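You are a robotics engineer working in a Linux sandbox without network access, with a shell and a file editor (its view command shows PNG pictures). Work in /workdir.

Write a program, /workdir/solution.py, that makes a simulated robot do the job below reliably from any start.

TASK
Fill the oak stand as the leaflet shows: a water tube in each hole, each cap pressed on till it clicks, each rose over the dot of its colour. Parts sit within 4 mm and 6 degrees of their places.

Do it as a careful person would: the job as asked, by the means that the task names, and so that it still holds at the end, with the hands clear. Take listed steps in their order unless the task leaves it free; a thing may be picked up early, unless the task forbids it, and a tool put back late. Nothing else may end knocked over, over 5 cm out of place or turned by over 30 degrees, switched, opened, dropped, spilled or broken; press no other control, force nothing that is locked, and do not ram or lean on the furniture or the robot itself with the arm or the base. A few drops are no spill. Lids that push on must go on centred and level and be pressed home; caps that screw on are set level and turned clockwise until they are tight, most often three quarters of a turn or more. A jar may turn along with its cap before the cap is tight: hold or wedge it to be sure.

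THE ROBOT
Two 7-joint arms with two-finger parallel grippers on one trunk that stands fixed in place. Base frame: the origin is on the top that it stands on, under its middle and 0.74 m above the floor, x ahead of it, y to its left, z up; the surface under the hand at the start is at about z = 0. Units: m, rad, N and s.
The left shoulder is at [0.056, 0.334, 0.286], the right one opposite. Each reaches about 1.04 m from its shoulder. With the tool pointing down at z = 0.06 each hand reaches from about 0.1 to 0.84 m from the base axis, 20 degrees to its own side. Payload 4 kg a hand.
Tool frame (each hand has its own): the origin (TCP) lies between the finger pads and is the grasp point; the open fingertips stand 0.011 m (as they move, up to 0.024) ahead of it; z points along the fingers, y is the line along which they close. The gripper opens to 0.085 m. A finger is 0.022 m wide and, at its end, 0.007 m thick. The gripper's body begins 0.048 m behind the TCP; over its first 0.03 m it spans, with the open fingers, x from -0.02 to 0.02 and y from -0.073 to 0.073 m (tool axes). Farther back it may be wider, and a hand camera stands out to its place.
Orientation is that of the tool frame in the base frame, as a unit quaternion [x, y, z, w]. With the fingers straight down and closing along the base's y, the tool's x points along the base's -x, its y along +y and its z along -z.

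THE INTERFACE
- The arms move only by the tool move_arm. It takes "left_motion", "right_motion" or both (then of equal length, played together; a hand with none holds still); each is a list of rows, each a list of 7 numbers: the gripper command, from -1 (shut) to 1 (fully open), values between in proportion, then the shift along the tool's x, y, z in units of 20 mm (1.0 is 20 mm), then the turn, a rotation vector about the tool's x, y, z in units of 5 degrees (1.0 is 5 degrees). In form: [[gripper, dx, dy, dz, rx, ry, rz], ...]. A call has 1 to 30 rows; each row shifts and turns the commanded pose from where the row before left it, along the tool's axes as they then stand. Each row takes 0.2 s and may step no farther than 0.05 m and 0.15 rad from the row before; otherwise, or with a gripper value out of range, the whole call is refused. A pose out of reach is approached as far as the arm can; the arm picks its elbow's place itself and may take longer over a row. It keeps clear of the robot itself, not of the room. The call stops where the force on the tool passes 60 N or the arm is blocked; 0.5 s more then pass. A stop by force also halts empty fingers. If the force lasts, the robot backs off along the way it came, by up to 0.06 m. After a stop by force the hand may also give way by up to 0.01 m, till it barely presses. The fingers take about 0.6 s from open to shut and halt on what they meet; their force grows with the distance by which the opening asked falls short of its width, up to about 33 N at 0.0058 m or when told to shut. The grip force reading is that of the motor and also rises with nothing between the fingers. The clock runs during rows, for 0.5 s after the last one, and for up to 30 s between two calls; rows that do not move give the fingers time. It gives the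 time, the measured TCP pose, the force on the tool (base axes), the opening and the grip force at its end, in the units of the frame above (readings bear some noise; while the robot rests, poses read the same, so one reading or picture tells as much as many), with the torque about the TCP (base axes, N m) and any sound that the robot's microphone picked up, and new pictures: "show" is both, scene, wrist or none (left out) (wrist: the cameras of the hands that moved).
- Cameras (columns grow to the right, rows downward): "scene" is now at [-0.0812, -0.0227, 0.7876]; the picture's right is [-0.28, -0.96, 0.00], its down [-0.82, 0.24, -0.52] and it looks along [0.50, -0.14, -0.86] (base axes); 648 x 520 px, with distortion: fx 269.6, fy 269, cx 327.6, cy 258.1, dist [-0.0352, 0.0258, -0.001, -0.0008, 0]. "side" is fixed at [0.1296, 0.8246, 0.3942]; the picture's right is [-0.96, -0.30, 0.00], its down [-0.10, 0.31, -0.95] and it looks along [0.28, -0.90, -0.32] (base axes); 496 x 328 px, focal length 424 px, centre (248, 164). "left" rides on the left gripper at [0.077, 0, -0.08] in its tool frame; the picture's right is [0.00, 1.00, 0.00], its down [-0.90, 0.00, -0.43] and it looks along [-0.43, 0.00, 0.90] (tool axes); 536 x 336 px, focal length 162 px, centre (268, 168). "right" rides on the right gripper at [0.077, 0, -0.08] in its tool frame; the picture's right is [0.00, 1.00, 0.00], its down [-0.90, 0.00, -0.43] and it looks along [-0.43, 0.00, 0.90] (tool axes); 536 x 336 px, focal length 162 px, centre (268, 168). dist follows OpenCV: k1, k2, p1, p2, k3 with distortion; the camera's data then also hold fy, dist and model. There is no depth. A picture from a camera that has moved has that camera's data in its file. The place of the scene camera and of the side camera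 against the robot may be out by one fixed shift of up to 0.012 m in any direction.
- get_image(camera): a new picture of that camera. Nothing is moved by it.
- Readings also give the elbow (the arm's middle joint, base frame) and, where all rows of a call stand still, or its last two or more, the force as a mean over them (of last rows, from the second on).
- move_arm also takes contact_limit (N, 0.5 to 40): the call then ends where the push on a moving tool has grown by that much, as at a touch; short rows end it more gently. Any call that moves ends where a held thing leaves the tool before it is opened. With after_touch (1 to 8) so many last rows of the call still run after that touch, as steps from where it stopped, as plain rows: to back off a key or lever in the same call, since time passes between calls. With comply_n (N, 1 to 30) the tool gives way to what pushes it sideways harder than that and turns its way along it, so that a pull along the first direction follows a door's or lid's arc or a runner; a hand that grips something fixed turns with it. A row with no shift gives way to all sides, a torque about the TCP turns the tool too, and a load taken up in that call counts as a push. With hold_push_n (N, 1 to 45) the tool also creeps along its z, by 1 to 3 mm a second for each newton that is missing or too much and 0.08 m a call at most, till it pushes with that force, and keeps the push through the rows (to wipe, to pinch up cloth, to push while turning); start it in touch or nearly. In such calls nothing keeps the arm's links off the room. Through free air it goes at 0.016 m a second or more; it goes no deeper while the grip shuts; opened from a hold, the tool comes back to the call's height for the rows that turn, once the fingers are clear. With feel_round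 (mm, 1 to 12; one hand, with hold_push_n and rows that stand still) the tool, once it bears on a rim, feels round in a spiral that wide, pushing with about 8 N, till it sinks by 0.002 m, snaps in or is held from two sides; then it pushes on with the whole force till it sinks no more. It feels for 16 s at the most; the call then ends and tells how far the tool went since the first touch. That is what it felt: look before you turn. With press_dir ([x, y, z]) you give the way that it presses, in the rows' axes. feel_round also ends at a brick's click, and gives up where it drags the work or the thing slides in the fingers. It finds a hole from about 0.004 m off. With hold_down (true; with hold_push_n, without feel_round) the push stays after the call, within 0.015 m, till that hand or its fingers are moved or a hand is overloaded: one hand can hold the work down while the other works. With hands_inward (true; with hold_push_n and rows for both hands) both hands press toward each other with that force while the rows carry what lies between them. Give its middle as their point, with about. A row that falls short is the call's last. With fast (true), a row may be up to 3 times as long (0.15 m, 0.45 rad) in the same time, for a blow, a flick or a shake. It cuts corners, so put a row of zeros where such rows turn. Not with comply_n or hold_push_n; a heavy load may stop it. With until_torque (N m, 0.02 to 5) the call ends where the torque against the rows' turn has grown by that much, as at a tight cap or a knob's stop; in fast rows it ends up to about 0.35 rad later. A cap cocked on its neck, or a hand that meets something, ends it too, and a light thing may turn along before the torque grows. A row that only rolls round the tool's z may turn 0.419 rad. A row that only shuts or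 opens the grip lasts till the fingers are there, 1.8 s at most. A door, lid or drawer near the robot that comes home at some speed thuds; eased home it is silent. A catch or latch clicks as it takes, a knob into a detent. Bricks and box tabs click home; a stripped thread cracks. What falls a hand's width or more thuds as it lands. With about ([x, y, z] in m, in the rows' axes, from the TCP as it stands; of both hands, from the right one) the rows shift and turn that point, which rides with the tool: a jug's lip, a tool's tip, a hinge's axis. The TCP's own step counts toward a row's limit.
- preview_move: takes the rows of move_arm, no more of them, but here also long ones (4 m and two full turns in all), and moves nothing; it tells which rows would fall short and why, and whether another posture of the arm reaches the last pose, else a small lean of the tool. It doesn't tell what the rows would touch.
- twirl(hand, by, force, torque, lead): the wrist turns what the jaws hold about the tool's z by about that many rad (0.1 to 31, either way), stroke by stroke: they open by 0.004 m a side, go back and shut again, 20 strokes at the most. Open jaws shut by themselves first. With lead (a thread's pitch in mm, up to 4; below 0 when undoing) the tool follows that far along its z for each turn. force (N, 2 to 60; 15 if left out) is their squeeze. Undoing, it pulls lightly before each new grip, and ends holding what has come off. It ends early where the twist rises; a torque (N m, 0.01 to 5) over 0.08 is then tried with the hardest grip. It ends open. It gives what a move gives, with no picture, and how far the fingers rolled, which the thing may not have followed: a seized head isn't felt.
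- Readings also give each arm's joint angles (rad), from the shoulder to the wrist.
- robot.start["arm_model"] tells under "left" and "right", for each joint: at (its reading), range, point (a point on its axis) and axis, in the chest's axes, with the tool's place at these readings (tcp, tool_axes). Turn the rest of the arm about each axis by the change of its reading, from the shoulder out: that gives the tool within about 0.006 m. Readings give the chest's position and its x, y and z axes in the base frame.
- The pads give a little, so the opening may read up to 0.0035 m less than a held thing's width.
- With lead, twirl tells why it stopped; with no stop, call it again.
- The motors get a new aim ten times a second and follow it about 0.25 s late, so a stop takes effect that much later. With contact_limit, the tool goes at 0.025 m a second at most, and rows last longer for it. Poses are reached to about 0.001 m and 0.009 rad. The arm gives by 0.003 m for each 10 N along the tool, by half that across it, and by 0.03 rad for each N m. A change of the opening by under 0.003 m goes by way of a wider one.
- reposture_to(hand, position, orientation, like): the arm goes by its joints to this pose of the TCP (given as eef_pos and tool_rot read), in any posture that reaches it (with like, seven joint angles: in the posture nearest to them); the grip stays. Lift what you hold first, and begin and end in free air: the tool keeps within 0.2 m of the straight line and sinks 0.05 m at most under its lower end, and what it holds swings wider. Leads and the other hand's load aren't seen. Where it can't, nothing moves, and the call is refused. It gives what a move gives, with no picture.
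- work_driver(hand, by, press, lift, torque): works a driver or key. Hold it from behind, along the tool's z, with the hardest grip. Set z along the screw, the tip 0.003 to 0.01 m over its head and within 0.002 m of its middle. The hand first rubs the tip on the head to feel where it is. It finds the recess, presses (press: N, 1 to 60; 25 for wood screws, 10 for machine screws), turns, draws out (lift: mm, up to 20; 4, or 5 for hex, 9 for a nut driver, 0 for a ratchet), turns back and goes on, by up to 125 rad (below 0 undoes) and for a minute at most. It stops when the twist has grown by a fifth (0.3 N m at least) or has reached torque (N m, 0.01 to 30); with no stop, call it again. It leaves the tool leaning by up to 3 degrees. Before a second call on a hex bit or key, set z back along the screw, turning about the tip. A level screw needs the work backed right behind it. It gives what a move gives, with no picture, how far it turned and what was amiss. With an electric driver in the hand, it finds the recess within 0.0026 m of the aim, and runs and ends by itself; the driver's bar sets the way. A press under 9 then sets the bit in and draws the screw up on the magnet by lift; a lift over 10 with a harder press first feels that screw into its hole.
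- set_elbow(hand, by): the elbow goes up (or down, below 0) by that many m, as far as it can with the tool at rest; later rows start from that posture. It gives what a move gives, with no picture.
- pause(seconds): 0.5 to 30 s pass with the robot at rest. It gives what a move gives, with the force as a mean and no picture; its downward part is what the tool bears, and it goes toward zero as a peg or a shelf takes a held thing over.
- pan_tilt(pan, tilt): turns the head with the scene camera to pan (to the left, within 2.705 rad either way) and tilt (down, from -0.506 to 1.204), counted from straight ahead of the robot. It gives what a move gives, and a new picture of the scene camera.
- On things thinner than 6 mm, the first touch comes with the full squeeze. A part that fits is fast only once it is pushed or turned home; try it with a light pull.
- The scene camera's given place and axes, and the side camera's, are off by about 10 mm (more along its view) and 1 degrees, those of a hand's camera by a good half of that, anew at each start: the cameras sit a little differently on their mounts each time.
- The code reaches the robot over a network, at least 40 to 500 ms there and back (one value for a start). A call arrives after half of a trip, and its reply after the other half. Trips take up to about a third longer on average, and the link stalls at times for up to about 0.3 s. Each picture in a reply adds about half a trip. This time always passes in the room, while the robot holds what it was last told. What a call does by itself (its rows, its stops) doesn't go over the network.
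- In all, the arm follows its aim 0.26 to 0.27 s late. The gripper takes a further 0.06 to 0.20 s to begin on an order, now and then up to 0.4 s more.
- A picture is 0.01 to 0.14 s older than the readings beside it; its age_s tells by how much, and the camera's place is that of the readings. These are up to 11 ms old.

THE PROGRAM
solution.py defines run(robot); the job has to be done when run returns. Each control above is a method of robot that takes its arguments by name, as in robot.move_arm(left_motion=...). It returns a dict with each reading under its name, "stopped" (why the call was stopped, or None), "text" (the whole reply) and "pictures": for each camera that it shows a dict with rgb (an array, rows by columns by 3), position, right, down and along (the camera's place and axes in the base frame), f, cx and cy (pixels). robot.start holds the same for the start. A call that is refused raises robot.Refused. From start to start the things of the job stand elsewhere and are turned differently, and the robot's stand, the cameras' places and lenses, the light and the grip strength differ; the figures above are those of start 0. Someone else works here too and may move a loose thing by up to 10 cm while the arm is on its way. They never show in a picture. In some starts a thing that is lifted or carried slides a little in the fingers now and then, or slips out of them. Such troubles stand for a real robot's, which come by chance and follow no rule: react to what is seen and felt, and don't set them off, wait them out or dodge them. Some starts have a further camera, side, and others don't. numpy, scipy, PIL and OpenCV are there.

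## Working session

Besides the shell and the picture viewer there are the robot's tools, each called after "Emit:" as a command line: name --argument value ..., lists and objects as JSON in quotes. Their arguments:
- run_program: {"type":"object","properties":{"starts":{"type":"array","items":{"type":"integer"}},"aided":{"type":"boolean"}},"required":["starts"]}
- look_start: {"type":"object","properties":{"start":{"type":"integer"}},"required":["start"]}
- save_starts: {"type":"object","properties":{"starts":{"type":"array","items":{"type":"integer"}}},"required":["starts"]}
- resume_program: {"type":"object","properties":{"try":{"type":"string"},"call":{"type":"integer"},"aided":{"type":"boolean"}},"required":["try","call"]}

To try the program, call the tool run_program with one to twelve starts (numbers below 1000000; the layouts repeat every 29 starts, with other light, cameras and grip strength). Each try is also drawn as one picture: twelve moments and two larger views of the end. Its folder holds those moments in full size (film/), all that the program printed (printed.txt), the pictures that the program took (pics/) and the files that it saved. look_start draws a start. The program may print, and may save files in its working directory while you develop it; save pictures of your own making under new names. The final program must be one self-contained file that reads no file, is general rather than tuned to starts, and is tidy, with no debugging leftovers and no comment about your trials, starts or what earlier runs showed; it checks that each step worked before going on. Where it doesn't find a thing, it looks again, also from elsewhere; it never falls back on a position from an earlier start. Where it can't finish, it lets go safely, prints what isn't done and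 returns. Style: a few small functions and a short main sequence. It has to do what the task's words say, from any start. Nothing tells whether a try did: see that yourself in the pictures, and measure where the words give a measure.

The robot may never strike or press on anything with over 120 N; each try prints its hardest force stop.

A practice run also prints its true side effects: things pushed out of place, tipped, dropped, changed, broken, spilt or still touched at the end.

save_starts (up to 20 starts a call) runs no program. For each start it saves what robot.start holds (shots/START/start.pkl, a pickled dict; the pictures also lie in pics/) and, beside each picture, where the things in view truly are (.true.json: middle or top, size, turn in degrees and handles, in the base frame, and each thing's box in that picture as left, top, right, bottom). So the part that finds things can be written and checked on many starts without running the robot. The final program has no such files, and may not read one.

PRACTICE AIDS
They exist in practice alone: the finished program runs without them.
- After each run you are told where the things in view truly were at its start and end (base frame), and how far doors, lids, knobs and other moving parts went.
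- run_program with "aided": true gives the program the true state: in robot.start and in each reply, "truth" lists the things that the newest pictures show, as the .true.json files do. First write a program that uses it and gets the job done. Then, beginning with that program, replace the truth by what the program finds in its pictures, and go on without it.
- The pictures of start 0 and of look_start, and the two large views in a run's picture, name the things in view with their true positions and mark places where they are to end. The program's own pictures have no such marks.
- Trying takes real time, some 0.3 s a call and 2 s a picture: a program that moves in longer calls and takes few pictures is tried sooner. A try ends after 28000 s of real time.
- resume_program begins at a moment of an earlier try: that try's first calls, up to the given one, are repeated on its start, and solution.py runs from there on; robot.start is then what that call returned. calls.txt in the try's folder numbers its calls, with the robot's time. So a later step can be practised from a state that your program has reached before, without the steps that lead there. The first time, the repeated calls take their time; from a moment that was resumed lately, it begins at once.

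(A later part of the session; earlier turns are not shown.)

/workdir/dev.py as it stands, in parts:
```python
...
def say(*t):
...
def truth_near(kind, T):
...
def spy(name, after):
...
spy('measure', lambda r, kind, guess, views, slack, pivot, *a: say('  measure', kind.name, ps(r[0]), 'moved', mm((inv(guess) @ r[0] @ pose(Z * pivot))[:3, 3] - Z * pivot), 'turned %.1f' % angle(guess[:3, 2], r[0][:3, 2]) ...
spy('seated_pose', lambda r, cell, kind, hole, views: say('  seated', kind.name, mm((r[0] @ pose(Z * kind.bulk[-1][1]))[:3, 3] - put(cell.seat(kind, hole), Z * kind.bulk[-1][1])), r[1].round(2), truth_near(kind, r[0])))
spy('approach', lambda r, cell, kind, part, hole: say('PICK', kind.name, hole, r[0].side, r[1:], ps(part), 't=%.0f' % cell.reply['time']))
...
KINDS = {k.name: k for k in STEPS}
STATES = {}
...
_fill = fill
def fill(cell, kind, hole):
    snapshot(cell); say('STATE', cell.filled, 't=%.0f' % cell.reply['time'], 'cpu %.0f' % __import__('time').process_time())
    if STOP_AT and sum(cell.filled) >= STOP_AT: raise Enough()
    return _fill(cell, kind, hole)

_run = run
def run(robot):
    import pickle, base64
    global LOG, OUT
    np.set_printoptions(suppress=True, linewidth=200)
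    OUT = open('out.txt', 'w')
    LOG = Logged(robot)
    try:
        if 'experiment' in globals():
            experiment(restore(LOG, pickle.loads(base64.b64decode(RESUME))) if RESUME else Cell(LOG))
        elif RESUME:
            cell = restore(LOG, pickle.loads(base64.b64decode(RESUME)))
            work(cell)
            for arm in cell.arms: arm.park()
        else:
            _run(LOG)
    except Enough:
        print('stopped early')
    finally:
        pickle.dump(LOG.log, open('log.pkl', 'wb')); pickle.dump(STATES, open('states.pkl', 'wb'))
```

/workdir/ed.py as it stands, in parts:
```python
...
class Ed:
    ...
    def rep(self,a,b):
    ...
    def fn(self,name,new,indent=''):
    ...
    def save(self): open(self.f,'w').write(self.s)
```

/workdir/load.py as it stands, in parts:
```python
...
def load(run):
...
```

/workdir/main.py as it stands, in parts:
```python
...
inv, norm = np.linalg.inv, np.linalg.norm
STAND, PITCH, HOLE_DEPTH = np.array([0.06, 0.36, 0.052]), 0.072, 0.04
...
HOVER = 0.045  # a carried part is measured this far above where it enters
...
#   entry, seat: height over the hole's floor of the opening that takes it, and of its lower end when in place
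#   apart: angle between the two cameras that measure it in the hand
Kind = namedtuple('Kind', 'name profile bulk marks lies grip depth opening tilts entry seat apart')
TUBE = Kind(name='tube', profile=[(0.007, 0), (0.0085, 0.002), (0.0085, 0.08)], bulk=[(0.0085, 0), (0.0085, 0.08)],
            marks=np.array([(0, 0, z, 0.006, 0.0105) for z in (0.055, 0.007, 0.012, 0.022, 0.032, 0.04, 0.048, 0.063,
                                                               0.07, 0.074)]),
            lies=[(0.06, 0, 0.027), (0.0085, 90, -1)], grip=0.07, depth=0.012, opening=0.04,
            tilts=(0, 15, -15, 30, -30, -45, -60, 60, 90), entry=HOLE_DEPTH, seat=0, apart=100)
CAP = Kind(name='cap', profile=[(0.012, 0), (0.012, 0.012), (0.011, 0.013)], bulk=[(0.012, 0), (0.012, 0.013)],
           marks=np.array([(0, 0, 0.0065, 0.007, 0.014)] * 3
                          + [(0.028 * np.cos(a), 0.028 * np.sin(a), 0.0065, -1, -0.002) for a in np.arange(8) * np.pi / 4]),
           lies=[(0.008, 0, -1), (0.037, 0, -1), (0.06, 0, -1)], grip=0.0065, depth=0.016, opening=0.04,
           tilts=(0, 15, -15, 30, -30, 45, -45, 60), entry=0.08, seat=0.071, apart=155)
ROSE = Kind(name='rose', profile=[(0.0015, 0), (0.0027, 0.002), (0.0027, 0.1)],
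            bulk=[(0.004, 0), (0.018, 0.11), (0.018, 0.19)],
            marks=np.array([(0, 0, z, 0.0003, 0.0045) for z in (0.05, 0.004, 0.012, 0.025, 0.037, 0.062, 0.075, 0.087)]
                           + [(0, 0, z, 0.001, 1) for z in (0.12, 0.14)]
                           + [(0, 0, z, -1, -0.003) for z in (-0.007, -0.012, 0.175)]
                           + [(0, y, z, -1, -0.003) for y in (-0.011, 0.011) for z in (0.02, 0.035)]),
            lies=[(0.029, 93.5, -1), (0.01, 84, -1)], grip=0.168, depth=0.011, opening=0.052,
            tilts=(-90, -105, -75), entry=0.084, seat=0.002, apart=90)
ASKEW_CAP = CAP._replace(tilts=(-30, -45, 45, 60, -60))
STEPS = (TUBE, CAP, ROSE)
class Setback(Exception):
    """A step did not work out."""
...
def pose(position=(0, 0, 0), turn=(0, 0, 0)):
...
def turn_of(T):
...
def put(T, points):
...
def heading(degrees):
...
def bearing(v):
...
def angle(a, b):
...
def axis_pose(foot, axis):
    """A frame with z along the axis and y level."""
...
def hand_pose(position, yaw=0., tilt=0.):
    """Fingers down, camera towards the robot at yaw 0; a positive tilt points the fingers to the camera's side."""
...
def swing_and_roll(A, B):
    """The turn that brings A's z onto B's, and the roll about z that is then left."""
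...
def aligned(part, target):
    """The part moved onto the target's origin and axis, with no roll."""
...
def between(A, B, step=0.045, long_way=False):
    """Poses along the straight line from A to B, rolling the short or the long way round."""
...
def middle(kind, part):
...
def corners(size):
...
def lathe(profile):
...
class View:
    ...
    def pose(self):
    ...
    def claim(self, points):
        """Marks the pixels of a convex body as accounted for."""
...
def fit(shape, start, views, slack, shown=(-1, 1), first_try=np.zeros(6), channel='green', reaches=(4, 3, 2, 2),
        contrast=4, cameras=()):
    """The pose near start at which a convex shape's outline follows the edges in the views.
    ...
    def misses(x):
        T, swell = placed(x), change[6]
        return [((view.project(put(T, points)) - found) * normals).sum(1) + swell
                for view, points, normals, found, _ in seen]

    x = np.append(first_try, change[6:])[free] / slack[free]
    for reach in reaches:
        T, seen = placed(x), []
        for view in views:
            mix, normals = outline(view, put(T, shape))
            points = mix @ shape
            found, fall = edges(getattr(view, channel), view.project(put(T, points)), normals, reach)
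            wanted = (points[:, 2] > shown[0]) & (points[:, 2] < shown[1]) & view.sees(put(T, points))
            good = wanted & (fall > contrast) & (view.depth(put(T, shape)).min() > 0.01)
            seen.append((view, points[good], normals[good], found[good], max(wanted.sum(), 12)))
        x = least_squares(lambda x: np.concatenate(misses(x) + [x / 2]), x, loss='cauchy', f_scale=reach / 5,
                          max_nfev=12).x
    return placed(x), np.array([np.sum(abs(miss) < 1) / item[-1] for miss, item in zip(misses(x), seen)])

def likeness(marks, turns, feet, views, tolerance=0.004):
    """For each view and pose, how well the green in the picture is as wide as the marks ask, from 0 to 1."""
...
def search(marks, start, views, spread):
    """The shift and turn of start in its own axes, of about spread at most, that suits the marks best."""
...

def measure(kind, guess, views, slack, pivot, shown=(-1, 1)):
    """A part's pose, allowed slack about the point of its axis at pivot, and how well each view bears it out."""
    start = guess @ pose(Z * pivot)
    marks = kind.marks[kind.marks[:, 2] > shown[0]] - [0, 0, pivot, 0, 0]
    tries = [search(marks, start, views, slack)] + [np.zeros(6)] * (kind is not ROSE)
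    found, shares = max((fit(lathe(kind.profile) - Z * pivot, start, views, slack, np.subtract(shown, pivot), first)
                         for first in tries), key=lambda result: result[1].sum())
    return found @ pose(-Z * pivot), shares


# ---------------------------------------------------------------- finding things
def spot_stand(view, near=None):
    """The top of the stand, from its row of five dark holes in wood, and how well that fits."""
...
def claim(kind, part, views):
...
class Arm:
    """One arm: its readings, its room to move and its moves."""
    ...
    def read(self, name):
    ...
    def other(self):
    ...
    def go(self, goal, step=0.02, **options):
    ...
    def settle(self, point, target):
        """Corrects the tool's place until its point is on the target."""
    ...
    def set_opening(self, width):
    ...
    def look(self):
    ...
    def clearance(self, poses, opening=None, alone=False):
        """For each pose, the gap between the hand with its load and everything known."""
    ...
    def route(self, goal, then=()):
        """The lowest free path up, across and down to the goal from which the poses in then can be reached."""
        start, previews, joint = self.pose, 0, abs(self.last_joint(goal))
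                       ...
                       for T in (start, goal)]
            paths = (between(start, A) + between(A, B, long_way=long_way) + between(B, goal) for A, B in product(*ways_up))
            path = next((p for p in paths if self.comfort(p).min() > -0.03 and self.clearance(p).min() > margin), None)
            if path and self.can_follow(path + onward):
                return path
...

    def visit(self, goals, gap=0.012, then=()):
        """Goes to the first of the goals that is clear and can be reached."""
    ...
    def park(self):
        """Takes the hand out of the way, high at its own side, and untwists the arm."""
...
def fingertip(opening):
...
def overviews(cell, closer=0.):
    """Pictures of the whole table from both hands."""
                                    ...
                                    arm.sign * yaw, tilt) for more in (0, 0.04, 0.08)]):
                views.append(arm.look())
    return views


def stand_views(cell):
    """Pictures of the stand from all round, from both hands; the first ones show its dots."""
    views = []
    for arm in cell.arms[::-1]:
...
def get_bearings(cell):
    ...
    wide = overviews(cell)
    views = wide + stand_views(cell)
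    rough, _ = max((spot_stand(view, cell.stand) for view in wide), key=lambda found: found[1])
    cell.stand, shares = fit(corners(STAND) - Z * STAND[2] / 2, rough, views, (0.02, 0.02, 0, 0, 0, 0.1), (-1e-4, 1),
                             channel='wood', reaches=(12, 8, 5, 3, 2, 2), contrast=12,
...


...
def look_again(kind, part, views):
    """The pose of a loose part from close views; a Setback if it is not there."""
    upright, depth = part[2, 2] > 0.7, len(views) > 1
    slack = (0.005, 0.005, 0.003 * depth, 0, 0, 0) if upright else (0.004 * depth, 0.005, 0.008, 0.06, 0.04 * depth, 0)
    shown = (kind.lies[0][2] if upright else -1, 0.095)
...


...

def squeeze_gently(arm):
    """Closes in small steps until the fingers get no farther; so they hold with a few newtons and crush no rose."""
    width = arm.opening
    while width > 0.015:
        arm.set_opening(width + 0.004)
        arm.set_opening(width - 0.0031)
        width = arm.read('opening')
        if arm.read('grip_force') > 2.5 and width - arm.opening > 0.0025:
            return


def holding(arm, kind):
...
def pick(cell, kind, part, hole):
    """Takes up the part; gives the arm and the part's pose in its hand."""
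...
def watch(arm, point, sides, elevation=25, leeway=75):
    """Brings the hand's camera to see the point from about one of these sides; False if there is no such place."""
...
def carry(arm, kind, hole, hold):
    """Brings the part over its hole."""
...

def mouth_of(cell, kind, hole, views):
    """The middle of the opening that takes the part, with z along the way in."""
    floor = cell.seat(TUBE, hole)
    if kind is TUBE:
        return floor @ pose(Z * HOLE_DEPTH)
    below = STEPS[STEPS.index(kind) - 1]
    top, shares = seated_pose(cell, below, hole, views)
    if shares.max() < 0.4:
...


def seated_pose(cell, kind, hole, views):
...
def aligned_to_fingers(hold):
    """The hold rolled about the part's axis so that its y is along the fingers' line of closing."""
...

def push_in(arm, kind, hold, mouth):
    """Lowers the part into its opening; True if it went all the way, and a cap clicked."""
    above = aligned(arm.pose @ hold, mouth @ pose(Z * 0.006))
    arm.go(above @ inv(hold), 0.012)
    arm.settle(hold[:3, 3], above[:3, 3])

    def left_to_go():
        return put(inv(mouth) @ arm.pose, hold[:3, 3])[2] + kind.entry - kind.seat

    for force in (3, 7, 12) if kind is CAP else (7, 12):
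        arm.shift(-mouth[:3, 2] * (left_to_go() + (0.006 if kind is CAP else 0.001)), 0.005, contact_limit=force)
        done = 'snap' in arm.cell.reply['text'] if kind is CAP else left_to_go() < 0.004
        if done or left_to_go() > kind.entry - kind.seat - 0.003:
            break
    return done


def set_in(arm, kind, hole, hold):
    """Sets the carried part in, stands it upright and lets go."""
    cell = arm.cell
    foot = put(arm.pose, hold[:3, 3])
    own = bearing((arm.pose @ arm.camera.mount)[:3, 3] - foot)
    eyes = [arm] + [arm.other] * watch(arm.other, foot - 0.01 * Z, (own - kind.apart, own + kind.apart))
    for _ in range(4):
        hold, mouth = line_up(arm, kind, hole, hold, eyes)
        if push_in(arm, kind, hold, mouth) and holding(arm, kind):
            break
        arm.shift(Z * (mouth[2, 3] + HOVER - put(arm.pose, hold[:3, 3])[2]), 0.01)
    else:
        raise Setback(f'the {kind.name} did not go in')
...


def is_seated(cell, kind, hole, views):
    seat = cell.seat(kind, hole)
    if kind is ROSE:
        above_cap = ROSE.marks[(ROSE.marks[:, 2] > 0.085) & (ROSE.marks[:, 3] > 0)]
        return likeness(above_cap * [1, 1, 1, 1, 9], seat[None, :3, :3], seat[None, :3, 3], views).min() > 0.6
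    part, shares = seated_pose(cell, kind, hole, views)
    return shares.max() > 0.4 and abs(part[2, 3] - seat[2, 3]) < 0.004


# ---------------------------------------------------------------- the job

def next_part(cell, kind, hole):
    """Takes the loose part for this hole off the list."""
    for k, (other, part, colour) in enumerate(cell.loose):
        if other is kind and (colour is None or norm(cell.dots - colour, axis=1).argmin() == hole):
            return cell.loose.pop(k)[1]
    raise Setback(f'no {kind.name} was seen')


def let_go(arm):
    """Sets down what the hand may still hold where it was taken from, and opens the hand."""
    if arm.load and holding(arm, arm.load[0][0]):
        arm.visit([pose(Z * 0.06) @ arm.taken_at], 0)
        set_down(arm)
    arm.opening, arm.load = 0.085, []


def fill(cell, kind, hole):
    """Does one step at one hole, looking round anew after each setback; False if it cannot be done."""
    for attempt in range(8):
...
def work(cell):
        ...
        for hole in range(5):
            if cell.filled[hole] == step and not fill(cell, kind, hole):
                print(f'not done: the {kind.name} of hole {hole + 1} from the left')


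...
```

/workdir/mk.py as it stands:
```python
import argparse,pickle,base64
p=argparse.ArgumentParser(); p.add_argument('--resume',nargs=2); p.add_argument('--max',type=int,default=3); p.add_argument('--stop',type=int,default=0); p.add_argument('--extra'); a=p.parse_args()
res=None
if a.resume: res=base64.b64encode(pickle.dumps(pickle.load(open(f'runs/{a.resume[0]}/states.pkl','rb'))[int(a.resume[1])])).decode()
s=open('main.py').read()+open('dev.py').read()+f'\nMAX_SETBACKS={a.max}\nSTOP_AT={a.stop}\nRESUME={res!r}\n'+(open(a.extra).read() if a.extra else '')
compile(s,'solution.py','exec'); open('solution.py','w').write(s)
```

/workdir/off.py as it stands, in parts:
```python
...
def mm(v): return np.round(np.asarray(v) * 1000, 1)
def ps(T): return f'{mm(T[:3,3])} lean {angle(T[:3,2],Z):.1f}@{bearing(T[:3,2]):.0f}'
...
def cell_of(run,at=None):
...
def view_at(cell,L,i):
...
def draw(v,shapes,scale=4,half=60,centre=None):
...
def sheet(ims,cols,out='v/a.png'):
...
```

View /workdir/v/a.png

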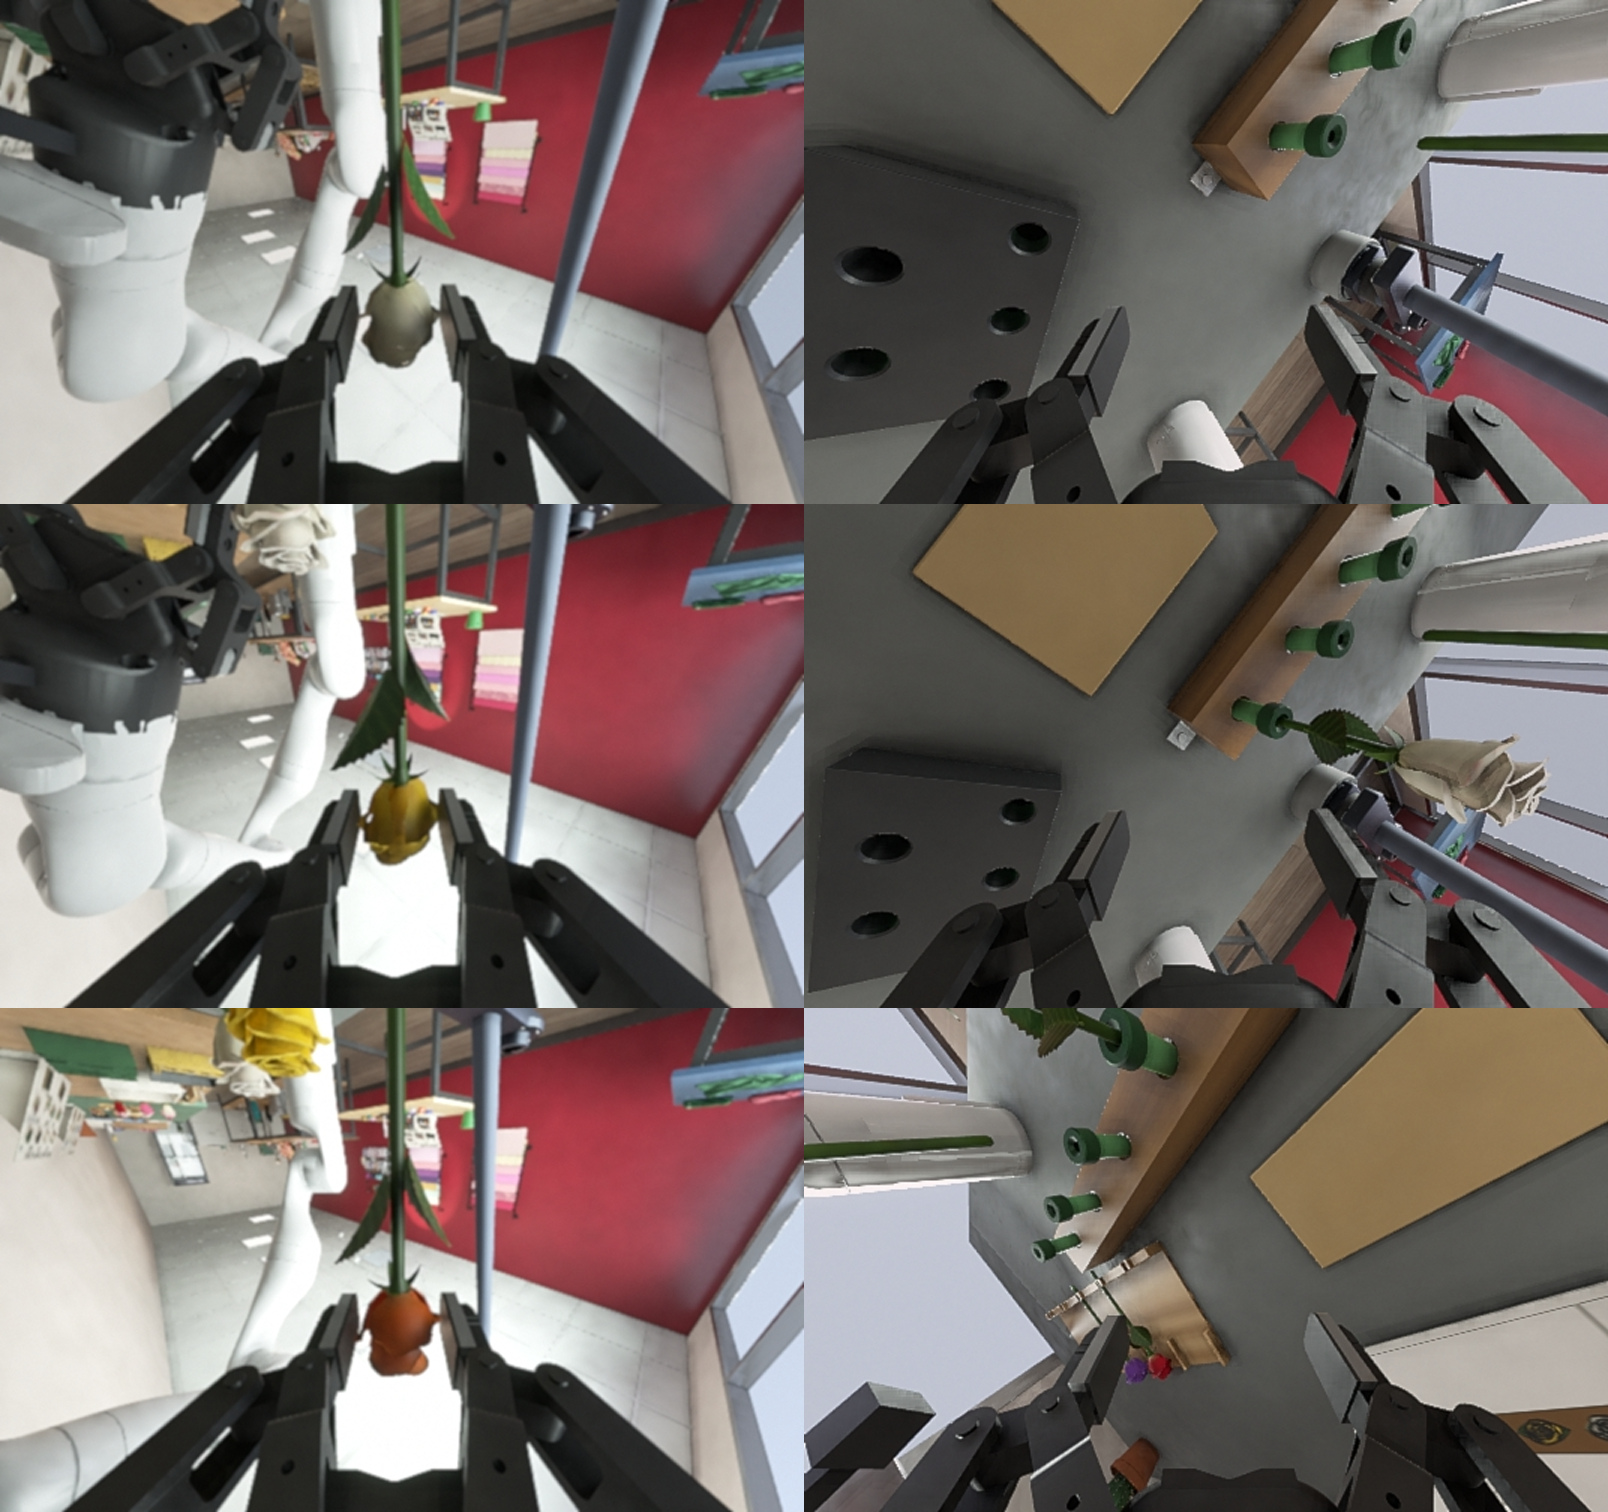

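```bash
cd /workdir; cat > t1.py <<'E'
from off import *
import main
run='022_start14'; L=load(run); cell=cell_of(run,360)
cell.reply=L[361][2]; arm=cell.right
part=axis_pose(np.array([266.6,-469.5,35.])/1000, heading(-11)*np.sin(np.radians(94.8))+Z*np.cos(np.radians(94.8)))
hold=inv(arm.pose)@part; hold[1,3]-=put(hold,Z*ROSE.grip)[1]
views=[view_at(cell,L,i) for i in (368,369)]
guess=arm.pose@aligned_to_fingers(hold); print(ps(guess))
slack=(0.004, 0.002, 0.004, 0.15, 0.2, 0); pivot=ROSE.grip
start=guess@pose(Z*pivot); marks=ROSE.marks-[0,0,pivot,0,0]
x=search(marks,start,views,slack); print(mm(x[:3]),np.degrees(x[3:]))
S=start@pose(x[:3],x[3:])@pose(-Z*pivot); print(ps(S))
F,sh=measure(ROSE,guess,views,slack,pivot,(-1,0.095)); print(ps(F),sh)
ims=[draw(v,[(put(guess,lathe(ROSE.profile)),(255,255,0)),(put(S,lathe(ROSE.profile)),(0,255,255)),(put(F,lathe(ROSE.profile)),(0,0,255))],scale=3,half=100) for v in views]
for v in views:
    m=np.clip(v.inset*20+128,0,255).astype(np.uint8); ims.append(cv2.resize(cv2.cvtColor(m,cv2.COLOR_GRAY2BGR),(600,600)))
sheet(ims,2)
E
python3 t1.py
```

```text
[265.4  14.1 140.2] lean 0.4@48
[ 4.8 -0.   1.6] [-0.45 -0.22  0.  ]
[262.6  18.9 141.8] lean 0.2@-69
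[264.1  17.1 140.9] lean 1.5@-53 [0.89 1.  ]
```

View /workdir/v/a.png

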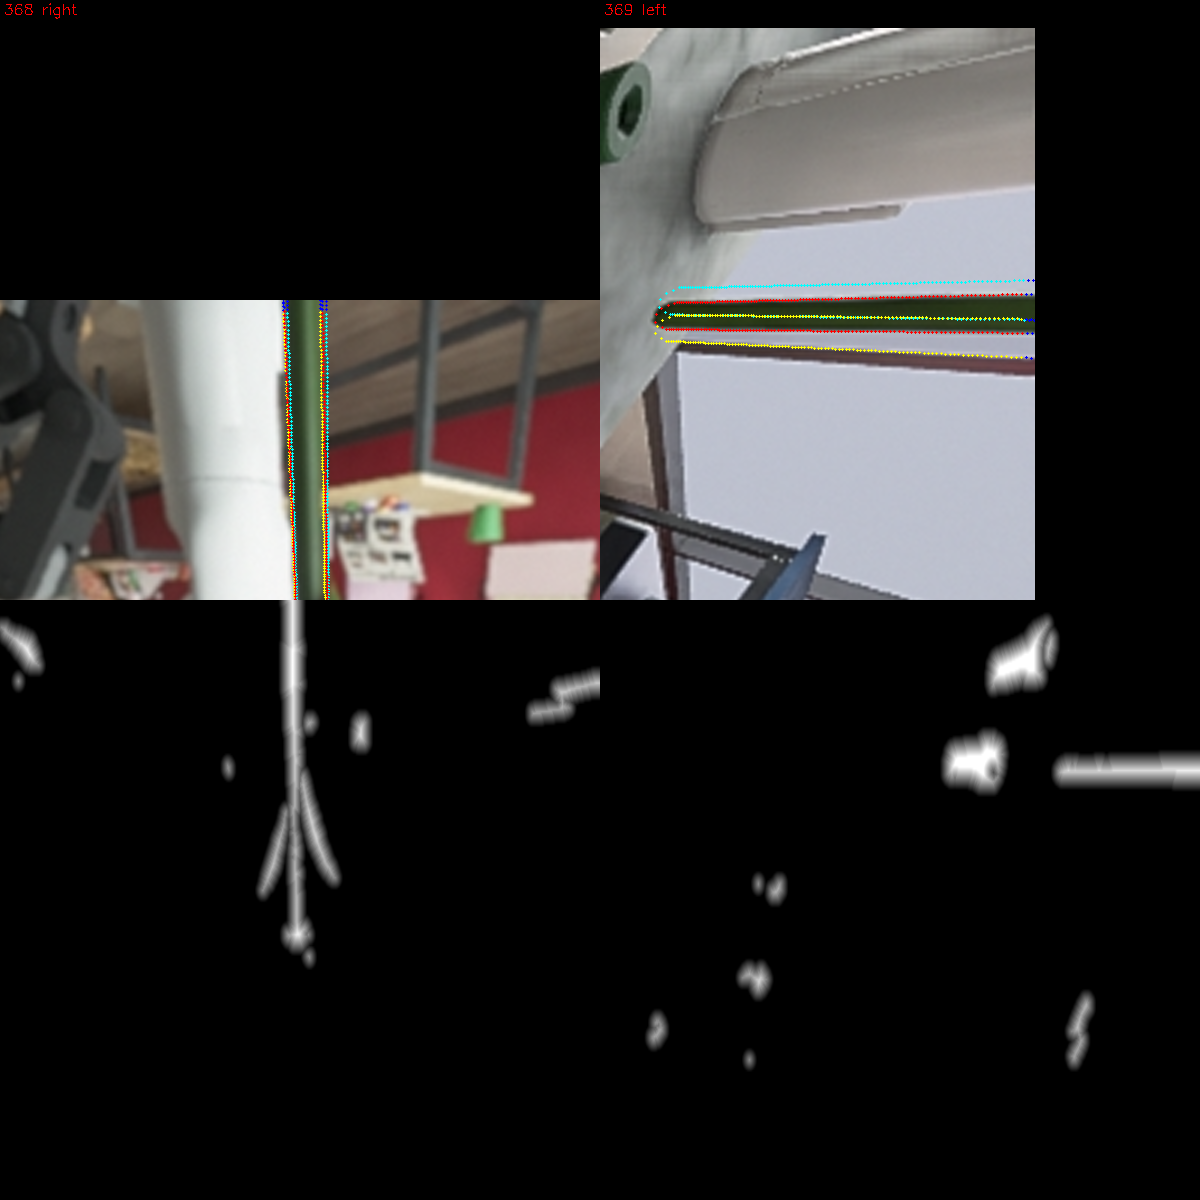

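```bash
cd /workdir; cp main.py old/main_a.py; cat > e1.py <<'E'
from ed import Ed
e=Ed()
e.fn('between','''def between(A, B, step=0.045, long_way=False, bow=0.):
    """Poses along the line from A to B, bowed forward by so much, rolling the short or the long way round."""
    swing, roll = swing_and_roll(A, B)
    roll -= long_way * np.copysign(2 * np.pi, roll)
    shift = B[:3, 3] - A[:3, 3]
    count = int(max((norm(shift) + np.pi * bow) / step, np.hypot(norm(swing), roll) / 0.14)) + 1
    return [pose(A[:3, 3] + shift * s + X * bow * np.sin(np.pi * s), swing * s) @ pose(-A[:3, 3]) @ A
            @ pose(turn=Z * roll * s) for s in np.arange(1, count + 1) / count]
''')
e.rep('''            paths = (between(start, A) + between(A, B, long_way=long_way) + between(B, goal) for A, B in product(*ways_up))
''','''            paths = (between(start, A) + between(A, B, long_way=long_way, bow=bow) + between(B, goal)
                     for bow, A, B in product((0, 0.06, 0.14), *ways_up))
''')
e.fn('measure','''def measure(kind, guess, views, slack, pivot, shown=(-1, 1)):
    """A part's pose, allowed slack about the point of its axis at pivot, and how well each view bears it out."""
    start, shape = guess @ pose(Z * pivot), lathe(kind.profile) - Z * pivot
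    marks = kind.marks[kind.marks[:, 2] > shown[0]] - [0, 0, pivot, 0, 0]
    rough = search(marks, start, views, slack)
    tries = [(rough, (4, 3, 2, 2)), (rough * (kind is ROSE), (7, 4, 3, 2, 2))]
    found, shares = max((fit(shape, start, views, slack, np.subtract(shown, pivot), first, reaches=reaches)
                         for first, reaches in tries), key=lambda result: result[1].sum())
    return found @ pose(-Z * pivot), shares
''')
e.rep('''                views.append(arm.look())
    return views


def take_stock''','''                views.append(arm.look())
        if watch(arm, cell.stand[:3, 3] + arm.sign * PITCH * Y, [arm.sign * 45], 40):
            views.append(arm.look())
    return views


def take_stock''')
e.rep('''    for view in views:
        view.claim(put(cell.furniture''','''    for view in views:
        view.unclaimed[:] = 1
        view.claim(put(cell.furniture''')
e.rep('''    views = wide + stand_views(cell)
    rough, _ = max((spot_stand(view, cell.stand) for view in wide), key=lambda found: found[1])
    cell.stand, shares = fit(corners(STAND) - Z * STAND[2] / 2, rough, views,''','''    cell.stand, _ = max((spot_stand(view, cell.stand) for view in wide), key=lambda found: found[1])
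    take_stock(cell, wide)
    views = wide + stand_views(cell)
    cell.stand, shares = fit(corners(STAND) - Z * STAND[2] / 2, cell.stand, views,''')
e.rep('''    upright, depth = part[2, 2] > 0.7, len(views) > 1
''','''    upright, depth = part[2, 2] > 0.7, len(views) > 1 and kind is not ROSE
''')
e.fn('squeeze_gently','''def squeeze_gently(arm):
    """Closes in small steps until the fingers hold with a few newtons, which crushes no rose."""
    width = arm.opening
    while width > 0.015 and arm.read('grip_force') < 3.5:
        width -= 0.001 if arm.read('grip_force') > 1 else 0.0028
        arm.set_opening(width + 0.007)
        arm.set_opening(width)
''')
e.fn('mouth_of','''def mouth_of(cell, kind, hole, views):
    """The middle of the opening that takes the part, with z along the way in."""
    if kind is not CAP:
        return cell.seat(kind, hole) @ pose(Z * (kind.entry - kind.seat))
    tube, shares = seated_pose(cell, TUBE, hole, views)
    return (tube if shares.min() > 0.5 else cell.seat(TUBE, hole)) @ pose(Z * kind.entry)
''')
e.fn('line_up','''def observers(arm, kind, hold, turn):
    """The hands whose cameras see the carried part; the other hand comes to look from its side."""
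    foot = put(arm.pose, hold[:3, 3])
    own = bearing((arm.pose @ arm.camera.mount)[:3, 3] - foot) + turn
    point = foot + Z * (0.025 if kind is ROSE else -0.01)
    return [arm] + [arm.other] * watch(arm.other, point, (own - kind.apart, own + kind.apart))


def line_up(arm, kind, hole, hold, eyes, least):
    """Measures the part in the hand and moves it over its opening; gives the hold and, if that worked, the opening."""
    slack = (0.004, 0.002, 0.004, 0.15, 0.2, 0) if kind is ROSE else (0.004, 0.0005, 0.004, 0.02, 0.2, 0)
    for _ in range(4):
        views = [eye.look() for eye in eyes]
        part, shares = measure(kind, arm.pose @ aligned_to_fingers(hold), views, slack, kind.grip, (-1, 0.095))
        if not holding(arm, kind):
            raise Setback(f'the {kind.name} slipped out')
        if shares.min() < least:
            break
        hold, mouth = inv(arm.pose) @ part, mouth_of(arm.cell, kind, hole, views)
        goal = aligned(part, mouth @ pose(Z * HOVER))
        if norm(goal[:3, 3] - part[:3, 3]) < 0.008 and angle(goal[:3, 2], part[:3, 2]) < 4:
            return hold, mouth
        if arm.clearance([goal @ inv(hold)], alone=True)[0] < 0 or not arm.go(goal @ inv(hold)):
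            break
    return hold, None
''')
e.fn('push_in','''def push_in(arm, kind, hold, mouth):
    """Lowers the part into its opening; True if it went all the way, and a cap clicked."""
    above = aligned(arm.pose @ hold, mouth @ pose(Z * 0.006))
    arm.go(above @ inv(hold), 0.012)
    arm.settle(hold[:3, 3], above[:3, 3])

    def left_to_go():
        return put(inv(mouth) @ arm.pose, hold[:3, 3])[2] + kind.entry - kind.seat

    for force in kind.pushes:
        arm.shift(-mouth[:3, 2] * (left_to_go() + kind.beyond), 0.005, contact_limit=force)
        done = 'snap' in arm.cell.reply['text'] if kind is CAP else left_to_go() < 0.008
        if done or left_to_go() > kind.entry - kind.seat - 0.003:
            break
    return done
''')
e.rep('''#   apart: angle between the two cameras that measure it in the hand
Kind = namedtuple('Kind', 'name profile bulk marks lies grip depth opening tilts entry seat apart')''','''#   pushes, beyond: the forces tried to get it in, and how far past its seat they aim
#   apart: angle between the two cameras that measure it in the hand
Kind = namedtuple('Kind', 'name profile bulk marks lies grip depth opening tilts entry seat pushes beyond apart')''')
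e.rep("entry=HOLE_DEPTH, seat=0, apart=100)","entry=HOLE_DEPTH, seat=0,\n            pushes=(7, 12), beyond=0, apart=100)")
e.rep("entry=0.08, seat=0.071, apart=155)","entry=0.08, seat=0.071,\n           pushes=(3, 7, 12), beyond=0.006, apart=155)")
e.rep("entry=0.084, seat=0.002, apart=90)","entry=0.084, seat=0.002,\n            pushes=(3, 3), beyond=-0.002, apart=90)")
e.rep('''    foot = put(arm.pose, hold[:3, 3])
    own = bearing((arm.pose @ arm.camera.mount)[:3, 3] - foot)
    eyes = [arm] + [arm.other] * watch(arm.other, foot - 0.01 * Z, (own - kind.apart, own + kind.apart))
    for _ in range(4):
        hold, mouth = line_up(arm, kind, hole, hold, eyes)
        if push_in(arm, kind, hold, mouth) and holding(arm, kind):
            break
        arm.shift(Z * (mouth[2, 3] + HOVER - put(arm.pose, hold[:3, 3])[2]), 0.01)
''','''    for turn, least in ((0, 0.5), (30, 0.45), (-30, 0.4), (15, 0.3), (-15, 0.2)):
        eyes = observers(arm, kind, hold, turn)
        hold, mouth = line_up(arm, kind, hole, hold, eyes, least)
        if mouth is not None:
            if push_in(arm, kind, hold, mouth):
                break
            arm.shift(Z * (mouth[2, 3] + HOVER - put(arm.pose, hold[:3, 3])[2]), 0.01)
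''')
e.save()
e=Ed('dev.py')
e.rep("spy('seated_pose'","""MEAS = []
spy('measure', lambda r, kind, guess, views, slack, pivot, shown=(-1, 1): MEAS.append((kind.name, guess, [v.i for v in views], slack, pivot, shown, r)))
_look = Arm.look
def _look2(self):
    v = _look(self); v.i = len(LOG.log) - 1; return v
Arm.look = _look2
spy('fit', lambda r, *a, **k: say('CALIB', r[1].round(2), [(mm((inv(c.given) @ c.mount)[:3, 3]), np.degrees(turn_of(inv(c.given) @ c.mount)).round(2)) for c in k['cameras']]) if k.get('cameras') else None)
spy('seated_pose'""")
e.rep("pickle.dump(STATES, open('states.pkl', 'wb'))","pickle.dump(STATES, open('states.pkl', 'wb')); pickle.dump(MEAS, open('meas.pkl', 'wb'))")
e.save()
E
python3 e1.py
cat > t1.py <<'E'
from off import *
import re
# true / false positive shares of is_seated on logged observer views
for run in ('022_start14','021_start3'):
    L=load(run); txt=open(f'runs/{run}/out.txt').read()
    for m in re.finditer(r'PICK (\w+) (\d).*?is_seated',txt,re.S):
        blk=m.group(0); k,hole=re.findall(r'PICK (\w+) (\d)',blk)[-1]; kind=KINDS[k]; hole=int(hole)
        end=int(blk.split('\n')[-1].split()[0]); w=int(re.findall(r'(\d+)   watch',blk)[-1])
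        cell=cell_of(run,end); out=[]
        for i in (w+2,end):
            v=view_at(cell,L,i)
            if kind is ROSE:
                seat=cell.seat(kind,hole); mk=ROSE.marks[(ROSE.marks[:, 2] > 0.085) & (ROSE.marks[:, 3] > 0)]
                out.append(likeness(mk * [1, 1, 1, 1, 9], seat[None, :3, :3], seat[None, :3, 3], [v]).round(2).ravel())
            else:
                p,s=seated_pose(cell,kind,hole,[v]); out.append((s.round(2),mm(p[:3,3]-cell.seat(kind,hole)[:3,3])))
        if kind is CAP:
            seat=cell.seat(ROSE,hole); mk=ROSE.marks[(ROSE.marks[:, 2] > 0.085) & (ROSE.marks[:, 3] > 0)]
            out.append(likeness(mk * [1, 1, 1, 1, 9], seat[None, :3, :3], seat[None, :3, 3], [v]).round(2).ravel())
        print(run,k,hole,*out)
E
python3 t1.py
```

```text
022_start14 tube 0 (array([0.]), array([ 0., -0.,  0.])) (array([0.94]), array([-1.5, -0.5,  0.2]))
022_start14 tube 1 (array([0.27]), array([-0.1,  0.1,  5. ])) (array([0.84]), array([-0.3,  0.2, -0.1]))
022_start14 tube 2 (array([0.]), array([ 0., -0.,  0.])) (array([0.97]), array([-0.7, -0.6,  0.6]))
022_start14 tube 3 (array([0.22]), array([-2.8,  0. ,  7.5])) (array([0.84]), array([-1.1,  0.3,  0.8]))
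022_start14 tube 4 (array([0.34]), array([ 0.8, -0.1,  5.8])) (array([0.9]), array([ 1.3, -7. ,  0.6]))
022_start14 cap 0 (array([0.12]), array([ 0.8, -0.4, -3.6])) (array([1.]), array([-1.7, -1. , -0.5])) [0.33]
022_start14 cap 1 (array([0.]), array([0., 0., 0.])) (array([0.89]), array([-0.5, -0. , -0.2])) [0.3]
022_start14 cap 2 (array([0.]), array([0., 0., 0.])) (array([0.95]), array([-1.3,  0. ,  0.1])) [0.33]
022_start14 cap 3 (array([0.53]), array([-0.6, -1.3, -5.7])) (array([1.]), array([-1.8,  0. , -0.3])) [0.33]
022_start14 cap 4 (array([0.]), array([0., 0., 0.])) (array([0.94]), array([-1.9,  0.1,  0.5])) [0.33]
022_start14 rose 0 [0.57] [0.94]
022_start14 rose 1 [0.58] [1.]
022_start14 rose 2 [0.52] [1.]
022_start14 rose 3 [0.51] [0.96]
022_start14 rose 4 [0.57] [1.]
021_start3 tube 0 (array([0.18]), array([-0.5,  0.1,  8.2])) (array([0.96]), array([-1.1,  0.4, -0.1]))
021_start3 tube 1 (array([0.25]), array([-2.9, -0.3,  5.1])) (array([0.9]), array([-1.4,  0.6,  0.3]))Traceback (most recent call last):
  File "/workdir/t1.py", line 11, in <module>
    v=view_at(cell,L,i)
  File "/workdir/off.py", line 27, in view_at
    r=L[i][2]; side=[s for s in r['pictures'] if s in ('left','right')][0]; cell.reply=r; arm=getattr(cell,side)
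                    ~~~~~~~~~~~~~~~~~~~~~~~~~~~~~~~~~~~~~~~~~~~~~~~~~~~^^^
IndexError: list index out of range
```

```bash
cd /workdir; cat > e1.py <<'E'
from ed import Ed
e=Ed()
e.fn('is_seated','''def is_seated(cell, kind, hole, views):
    seat = cell.seat(kind, hole)
    if kind is ROSE:
        above_cap = ROSE.marks[(ROSE.marks[:, 2] > 0.085) & (ROSE.marks[:, 3] > 0)]
        return likeness(above_cap * [1, 1, 1, 1, 9], seat[None, :3, :3], seat[None, :3, 3], views).min() > 0.75
    part, shares = seated_pose(cell, kind, hole, views)
    return shares.max() > 0.62 and abs(part[2, 3] - seat[2, 3]) < 0.004


def inspect(cell, kind, hole):
    """Looks from two sides whether the part is in its place after all; a cap that is there is pressed home."""
    seat = cell.seat(kind, hole)
    for arm in cell.arms:
        arm.other.park()
        if watch(arm, middle(kind, seat), [arm.sign * 35]) and is_seated(cell, kind, hole, [arm.look()]):
            return kind is not CAP or press(arm, put(seat, Z * CAP.bulk[-1][1]))
    return False


def press(arm, point):
    """Presses on the point from above with the shut fingers; True if they met it."""
    arm.opening = 0.
    if not arm.visit([hand_pose(point + Z * (fingertip(0) + 0.015), yaw) for yaw in range(0, 360, 30)], 0.005):
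        return False
    met = not arm.shift(-Z * 0.022, 0.003, contact_limit=8)
    arm.shift(Z * 0.05)
    arm.set_opening(0.085)
    return met
''')
e.fn('fill','''def fill(cell, kind, hole):
    """Does one step at one hole, looking round anew after each setback; False if it cannot be done."""
    for attempt in range(8):
        carried = False
        try:
            arm, hold = pick(cell, kind, next_part(cell, kind, hole), hole)
            carried = True
            carry(arm, kind, hole, hold)
            set_in(arm, kind, hole, hold)
            return True
        except Setback as setback:
            print(f'hole {hole + 1}: {setback}')
        finally:
            for arm in cell.arms:
                let_go(arm)
        if carried and inspect(cell, kind, hole):
            return True
        take_stock(cell, overviews(cell, 0.04 * (-1) ** attempt))
    return False
''')
e.rep('''            if cell.filled[hole] == step and not fill(cell, kind, hole):
                print(''','''            if cell.filled[hole] == step and fill(cell, kind, hole):
                cell.filled[hole] += 1
            else:
                print(''')
e.save()
E
python3 e1.py
cat > x1.py <<'E'

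def experiment(cell):
    for hole, beyond in ((0, -0.012), (1, -0.006)):
        kind = ROSE
        arm, hold = pick(cell, kind, next_part(cell, kind, hole), hole)
        carry(arm, kind, hole, hold)
        eyes = observers(arm, kind, hold, 0)
        hold, mouth = line_up(arm, kind, hole, hold, eyes, 0.5)
        push_in(arm, kind._replace(beyond=beyond, pushes=(3,)), hold, mouth)
        for k in range(3):
            eyes[-1].look()
            say('TRUTH', truth_near(kind, cell.seat(kind, hole)))
            if k == 0: arm.set_opening(kind.opening)
            if k == 1: arm.go(arm.pose @ pose(-Z * 0.05)); arm.cell.robot.pause(seconds=3)
        arm.load = []; cell.filled[hole] += 1
    work(cell)
E
python3 mk.py --resume 022_start14 342 --extra x1.py; python3 - <<'E'
import json,glob,numpy as np
for s in sorted(glob.glob('/workdir/shots/*'),key=lambda s:int(s.split('/')[-1]))[:29]:
    T=[]
    for f in glob.glob(s+'/pics/*.true.json'):
        d=json.load(open(f)); T+=d if isinstance(d,list) else d.get('things',[])
    if s.endswith('/0'): print(sorted({t['name'] for t in T}), T[0])
    break
E
```

```text
['pierced cap', 'single rose', 'stem rest', 'water tube'] {'name': 'water tube', 'centre': [0.23, 0.304, 0.045], 'size': [0.017, 0.017, 0.08], 'yaw': -92.0, 'tilt': 0, 'foot_top_z': [0.005, 0.085], 'box': [281, 247, 295, 288]}
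```

Emit:
resume_program --try "022_start14" --call 342 --aided true

```text
start 14: the program ran to its end; ended at 938 s after 235 calls; force stops 0; side effects: none; picture: runs/023_start14/film.png
truly, at the start (base frame, m): water tube middle [0.311, 0.277, 0.045], turned -71.0 degrees; single rose middle [0.36, -0.487, 0.027], turned -100.0 degrees; water tube middle [0.329, 0.224, 0.045], turned -71.0 degrees; single rose middle [0.401, -0.264, 0.026], turned -94.0 degrees; water tube middle [0.347, 0.171, 0.045], turned -71.0 degrees; single rose middle [0.346, -0.56, 0.027], turned -99.0 degrees; water tube middle [0.373, 0.268, 0.045], turned -71.0 degrees; single rose middle [0.387, -0.343, 0.027], turned -102.0 degrees; water tube middle [0.391, 0.215, 0.045], turned -71.0 degrees; single rose middle [0.374, -0.414, 0.029], turned -97.0 degrees; pierced cap middle [0.428, -0.171, 0.007], turned 28.0 degrees; pierced cap middle [0.213, 0.083, 0.007], turned -96.0 degrees; pierced cap middle [0.648, -0.241, 0.007], turned -126.0 degrees; pierced cap middle [0.268, 0.115, 0.007], turned -109.0 degrees; pierced cap middle [0.334, -0.11, 0.007], turned -149.0 degrees; leaflet middle [0.623, 0.09, 0.133], turned -89.0 degrees
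truly, at the end (base frame, m): water tube middle [0.265, 0.013, 0.052], turned -71.0 degrees; single rose middle [0.266, 0.014, 0.111], turned 44.0 degrees; water tube middle [0.266, -0.202, 0.052], turned -100.0 degrees; single rose middle [0.266, -0.058, 0.11], turned 8.0 degrees; water tube middle [0.266, -0.057, 0.052], turned -131.0 degrees; single rose middle [0.265, -0.129, 0.11], turned 35.0 degrees; water tube middle [0.265, -0.273, 0.052], turned -115.0 degrees; single rose middle [0.265, -0.203, 0.11], turned 53.0 degrees; water tube middle [0.265, -0.129, 0.052], turned -69.0 degrees; single rose middle [0.268, -0.273, 0.11], turned 21.0 degrees; pierced cap middle [0.265, 0.013, 0.09], turned 24.0 degrees; pierced cap middle [0.266, -0.202, 0.09], turned -54.0 degrees; pierced cap middle [0.265, -0.273, 0.09], turned -66.0 degrees; pierced cap middle [0.265, -0.129, 0.09], turned -114.0 degrees; pierced cap middle [0.266, -0.057, 0.09], turned 46.0 degrees; stem rest middle [0.38, -0.416, 0.018], turned -101.0 degrees
not done: the tube of hole 1 from the left
not done: the tube of hole 2 from the left
not done: the tube of hole 3 from the left
not done: the tube of hole 4 from the left
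not done: the tube of hole 5 from the left
not done: the cap of hole 1 from the left
not done: the cap of hole 2 from the left
not done: the cap of hole 3 from the left
not done: the cap of hole 4 from the left
not done: the cap of hole 5 from the left
not done: the rose of hole 1 from the left
not done: the rose of hole 2 from the left
hole 5: the rose did not come up
```

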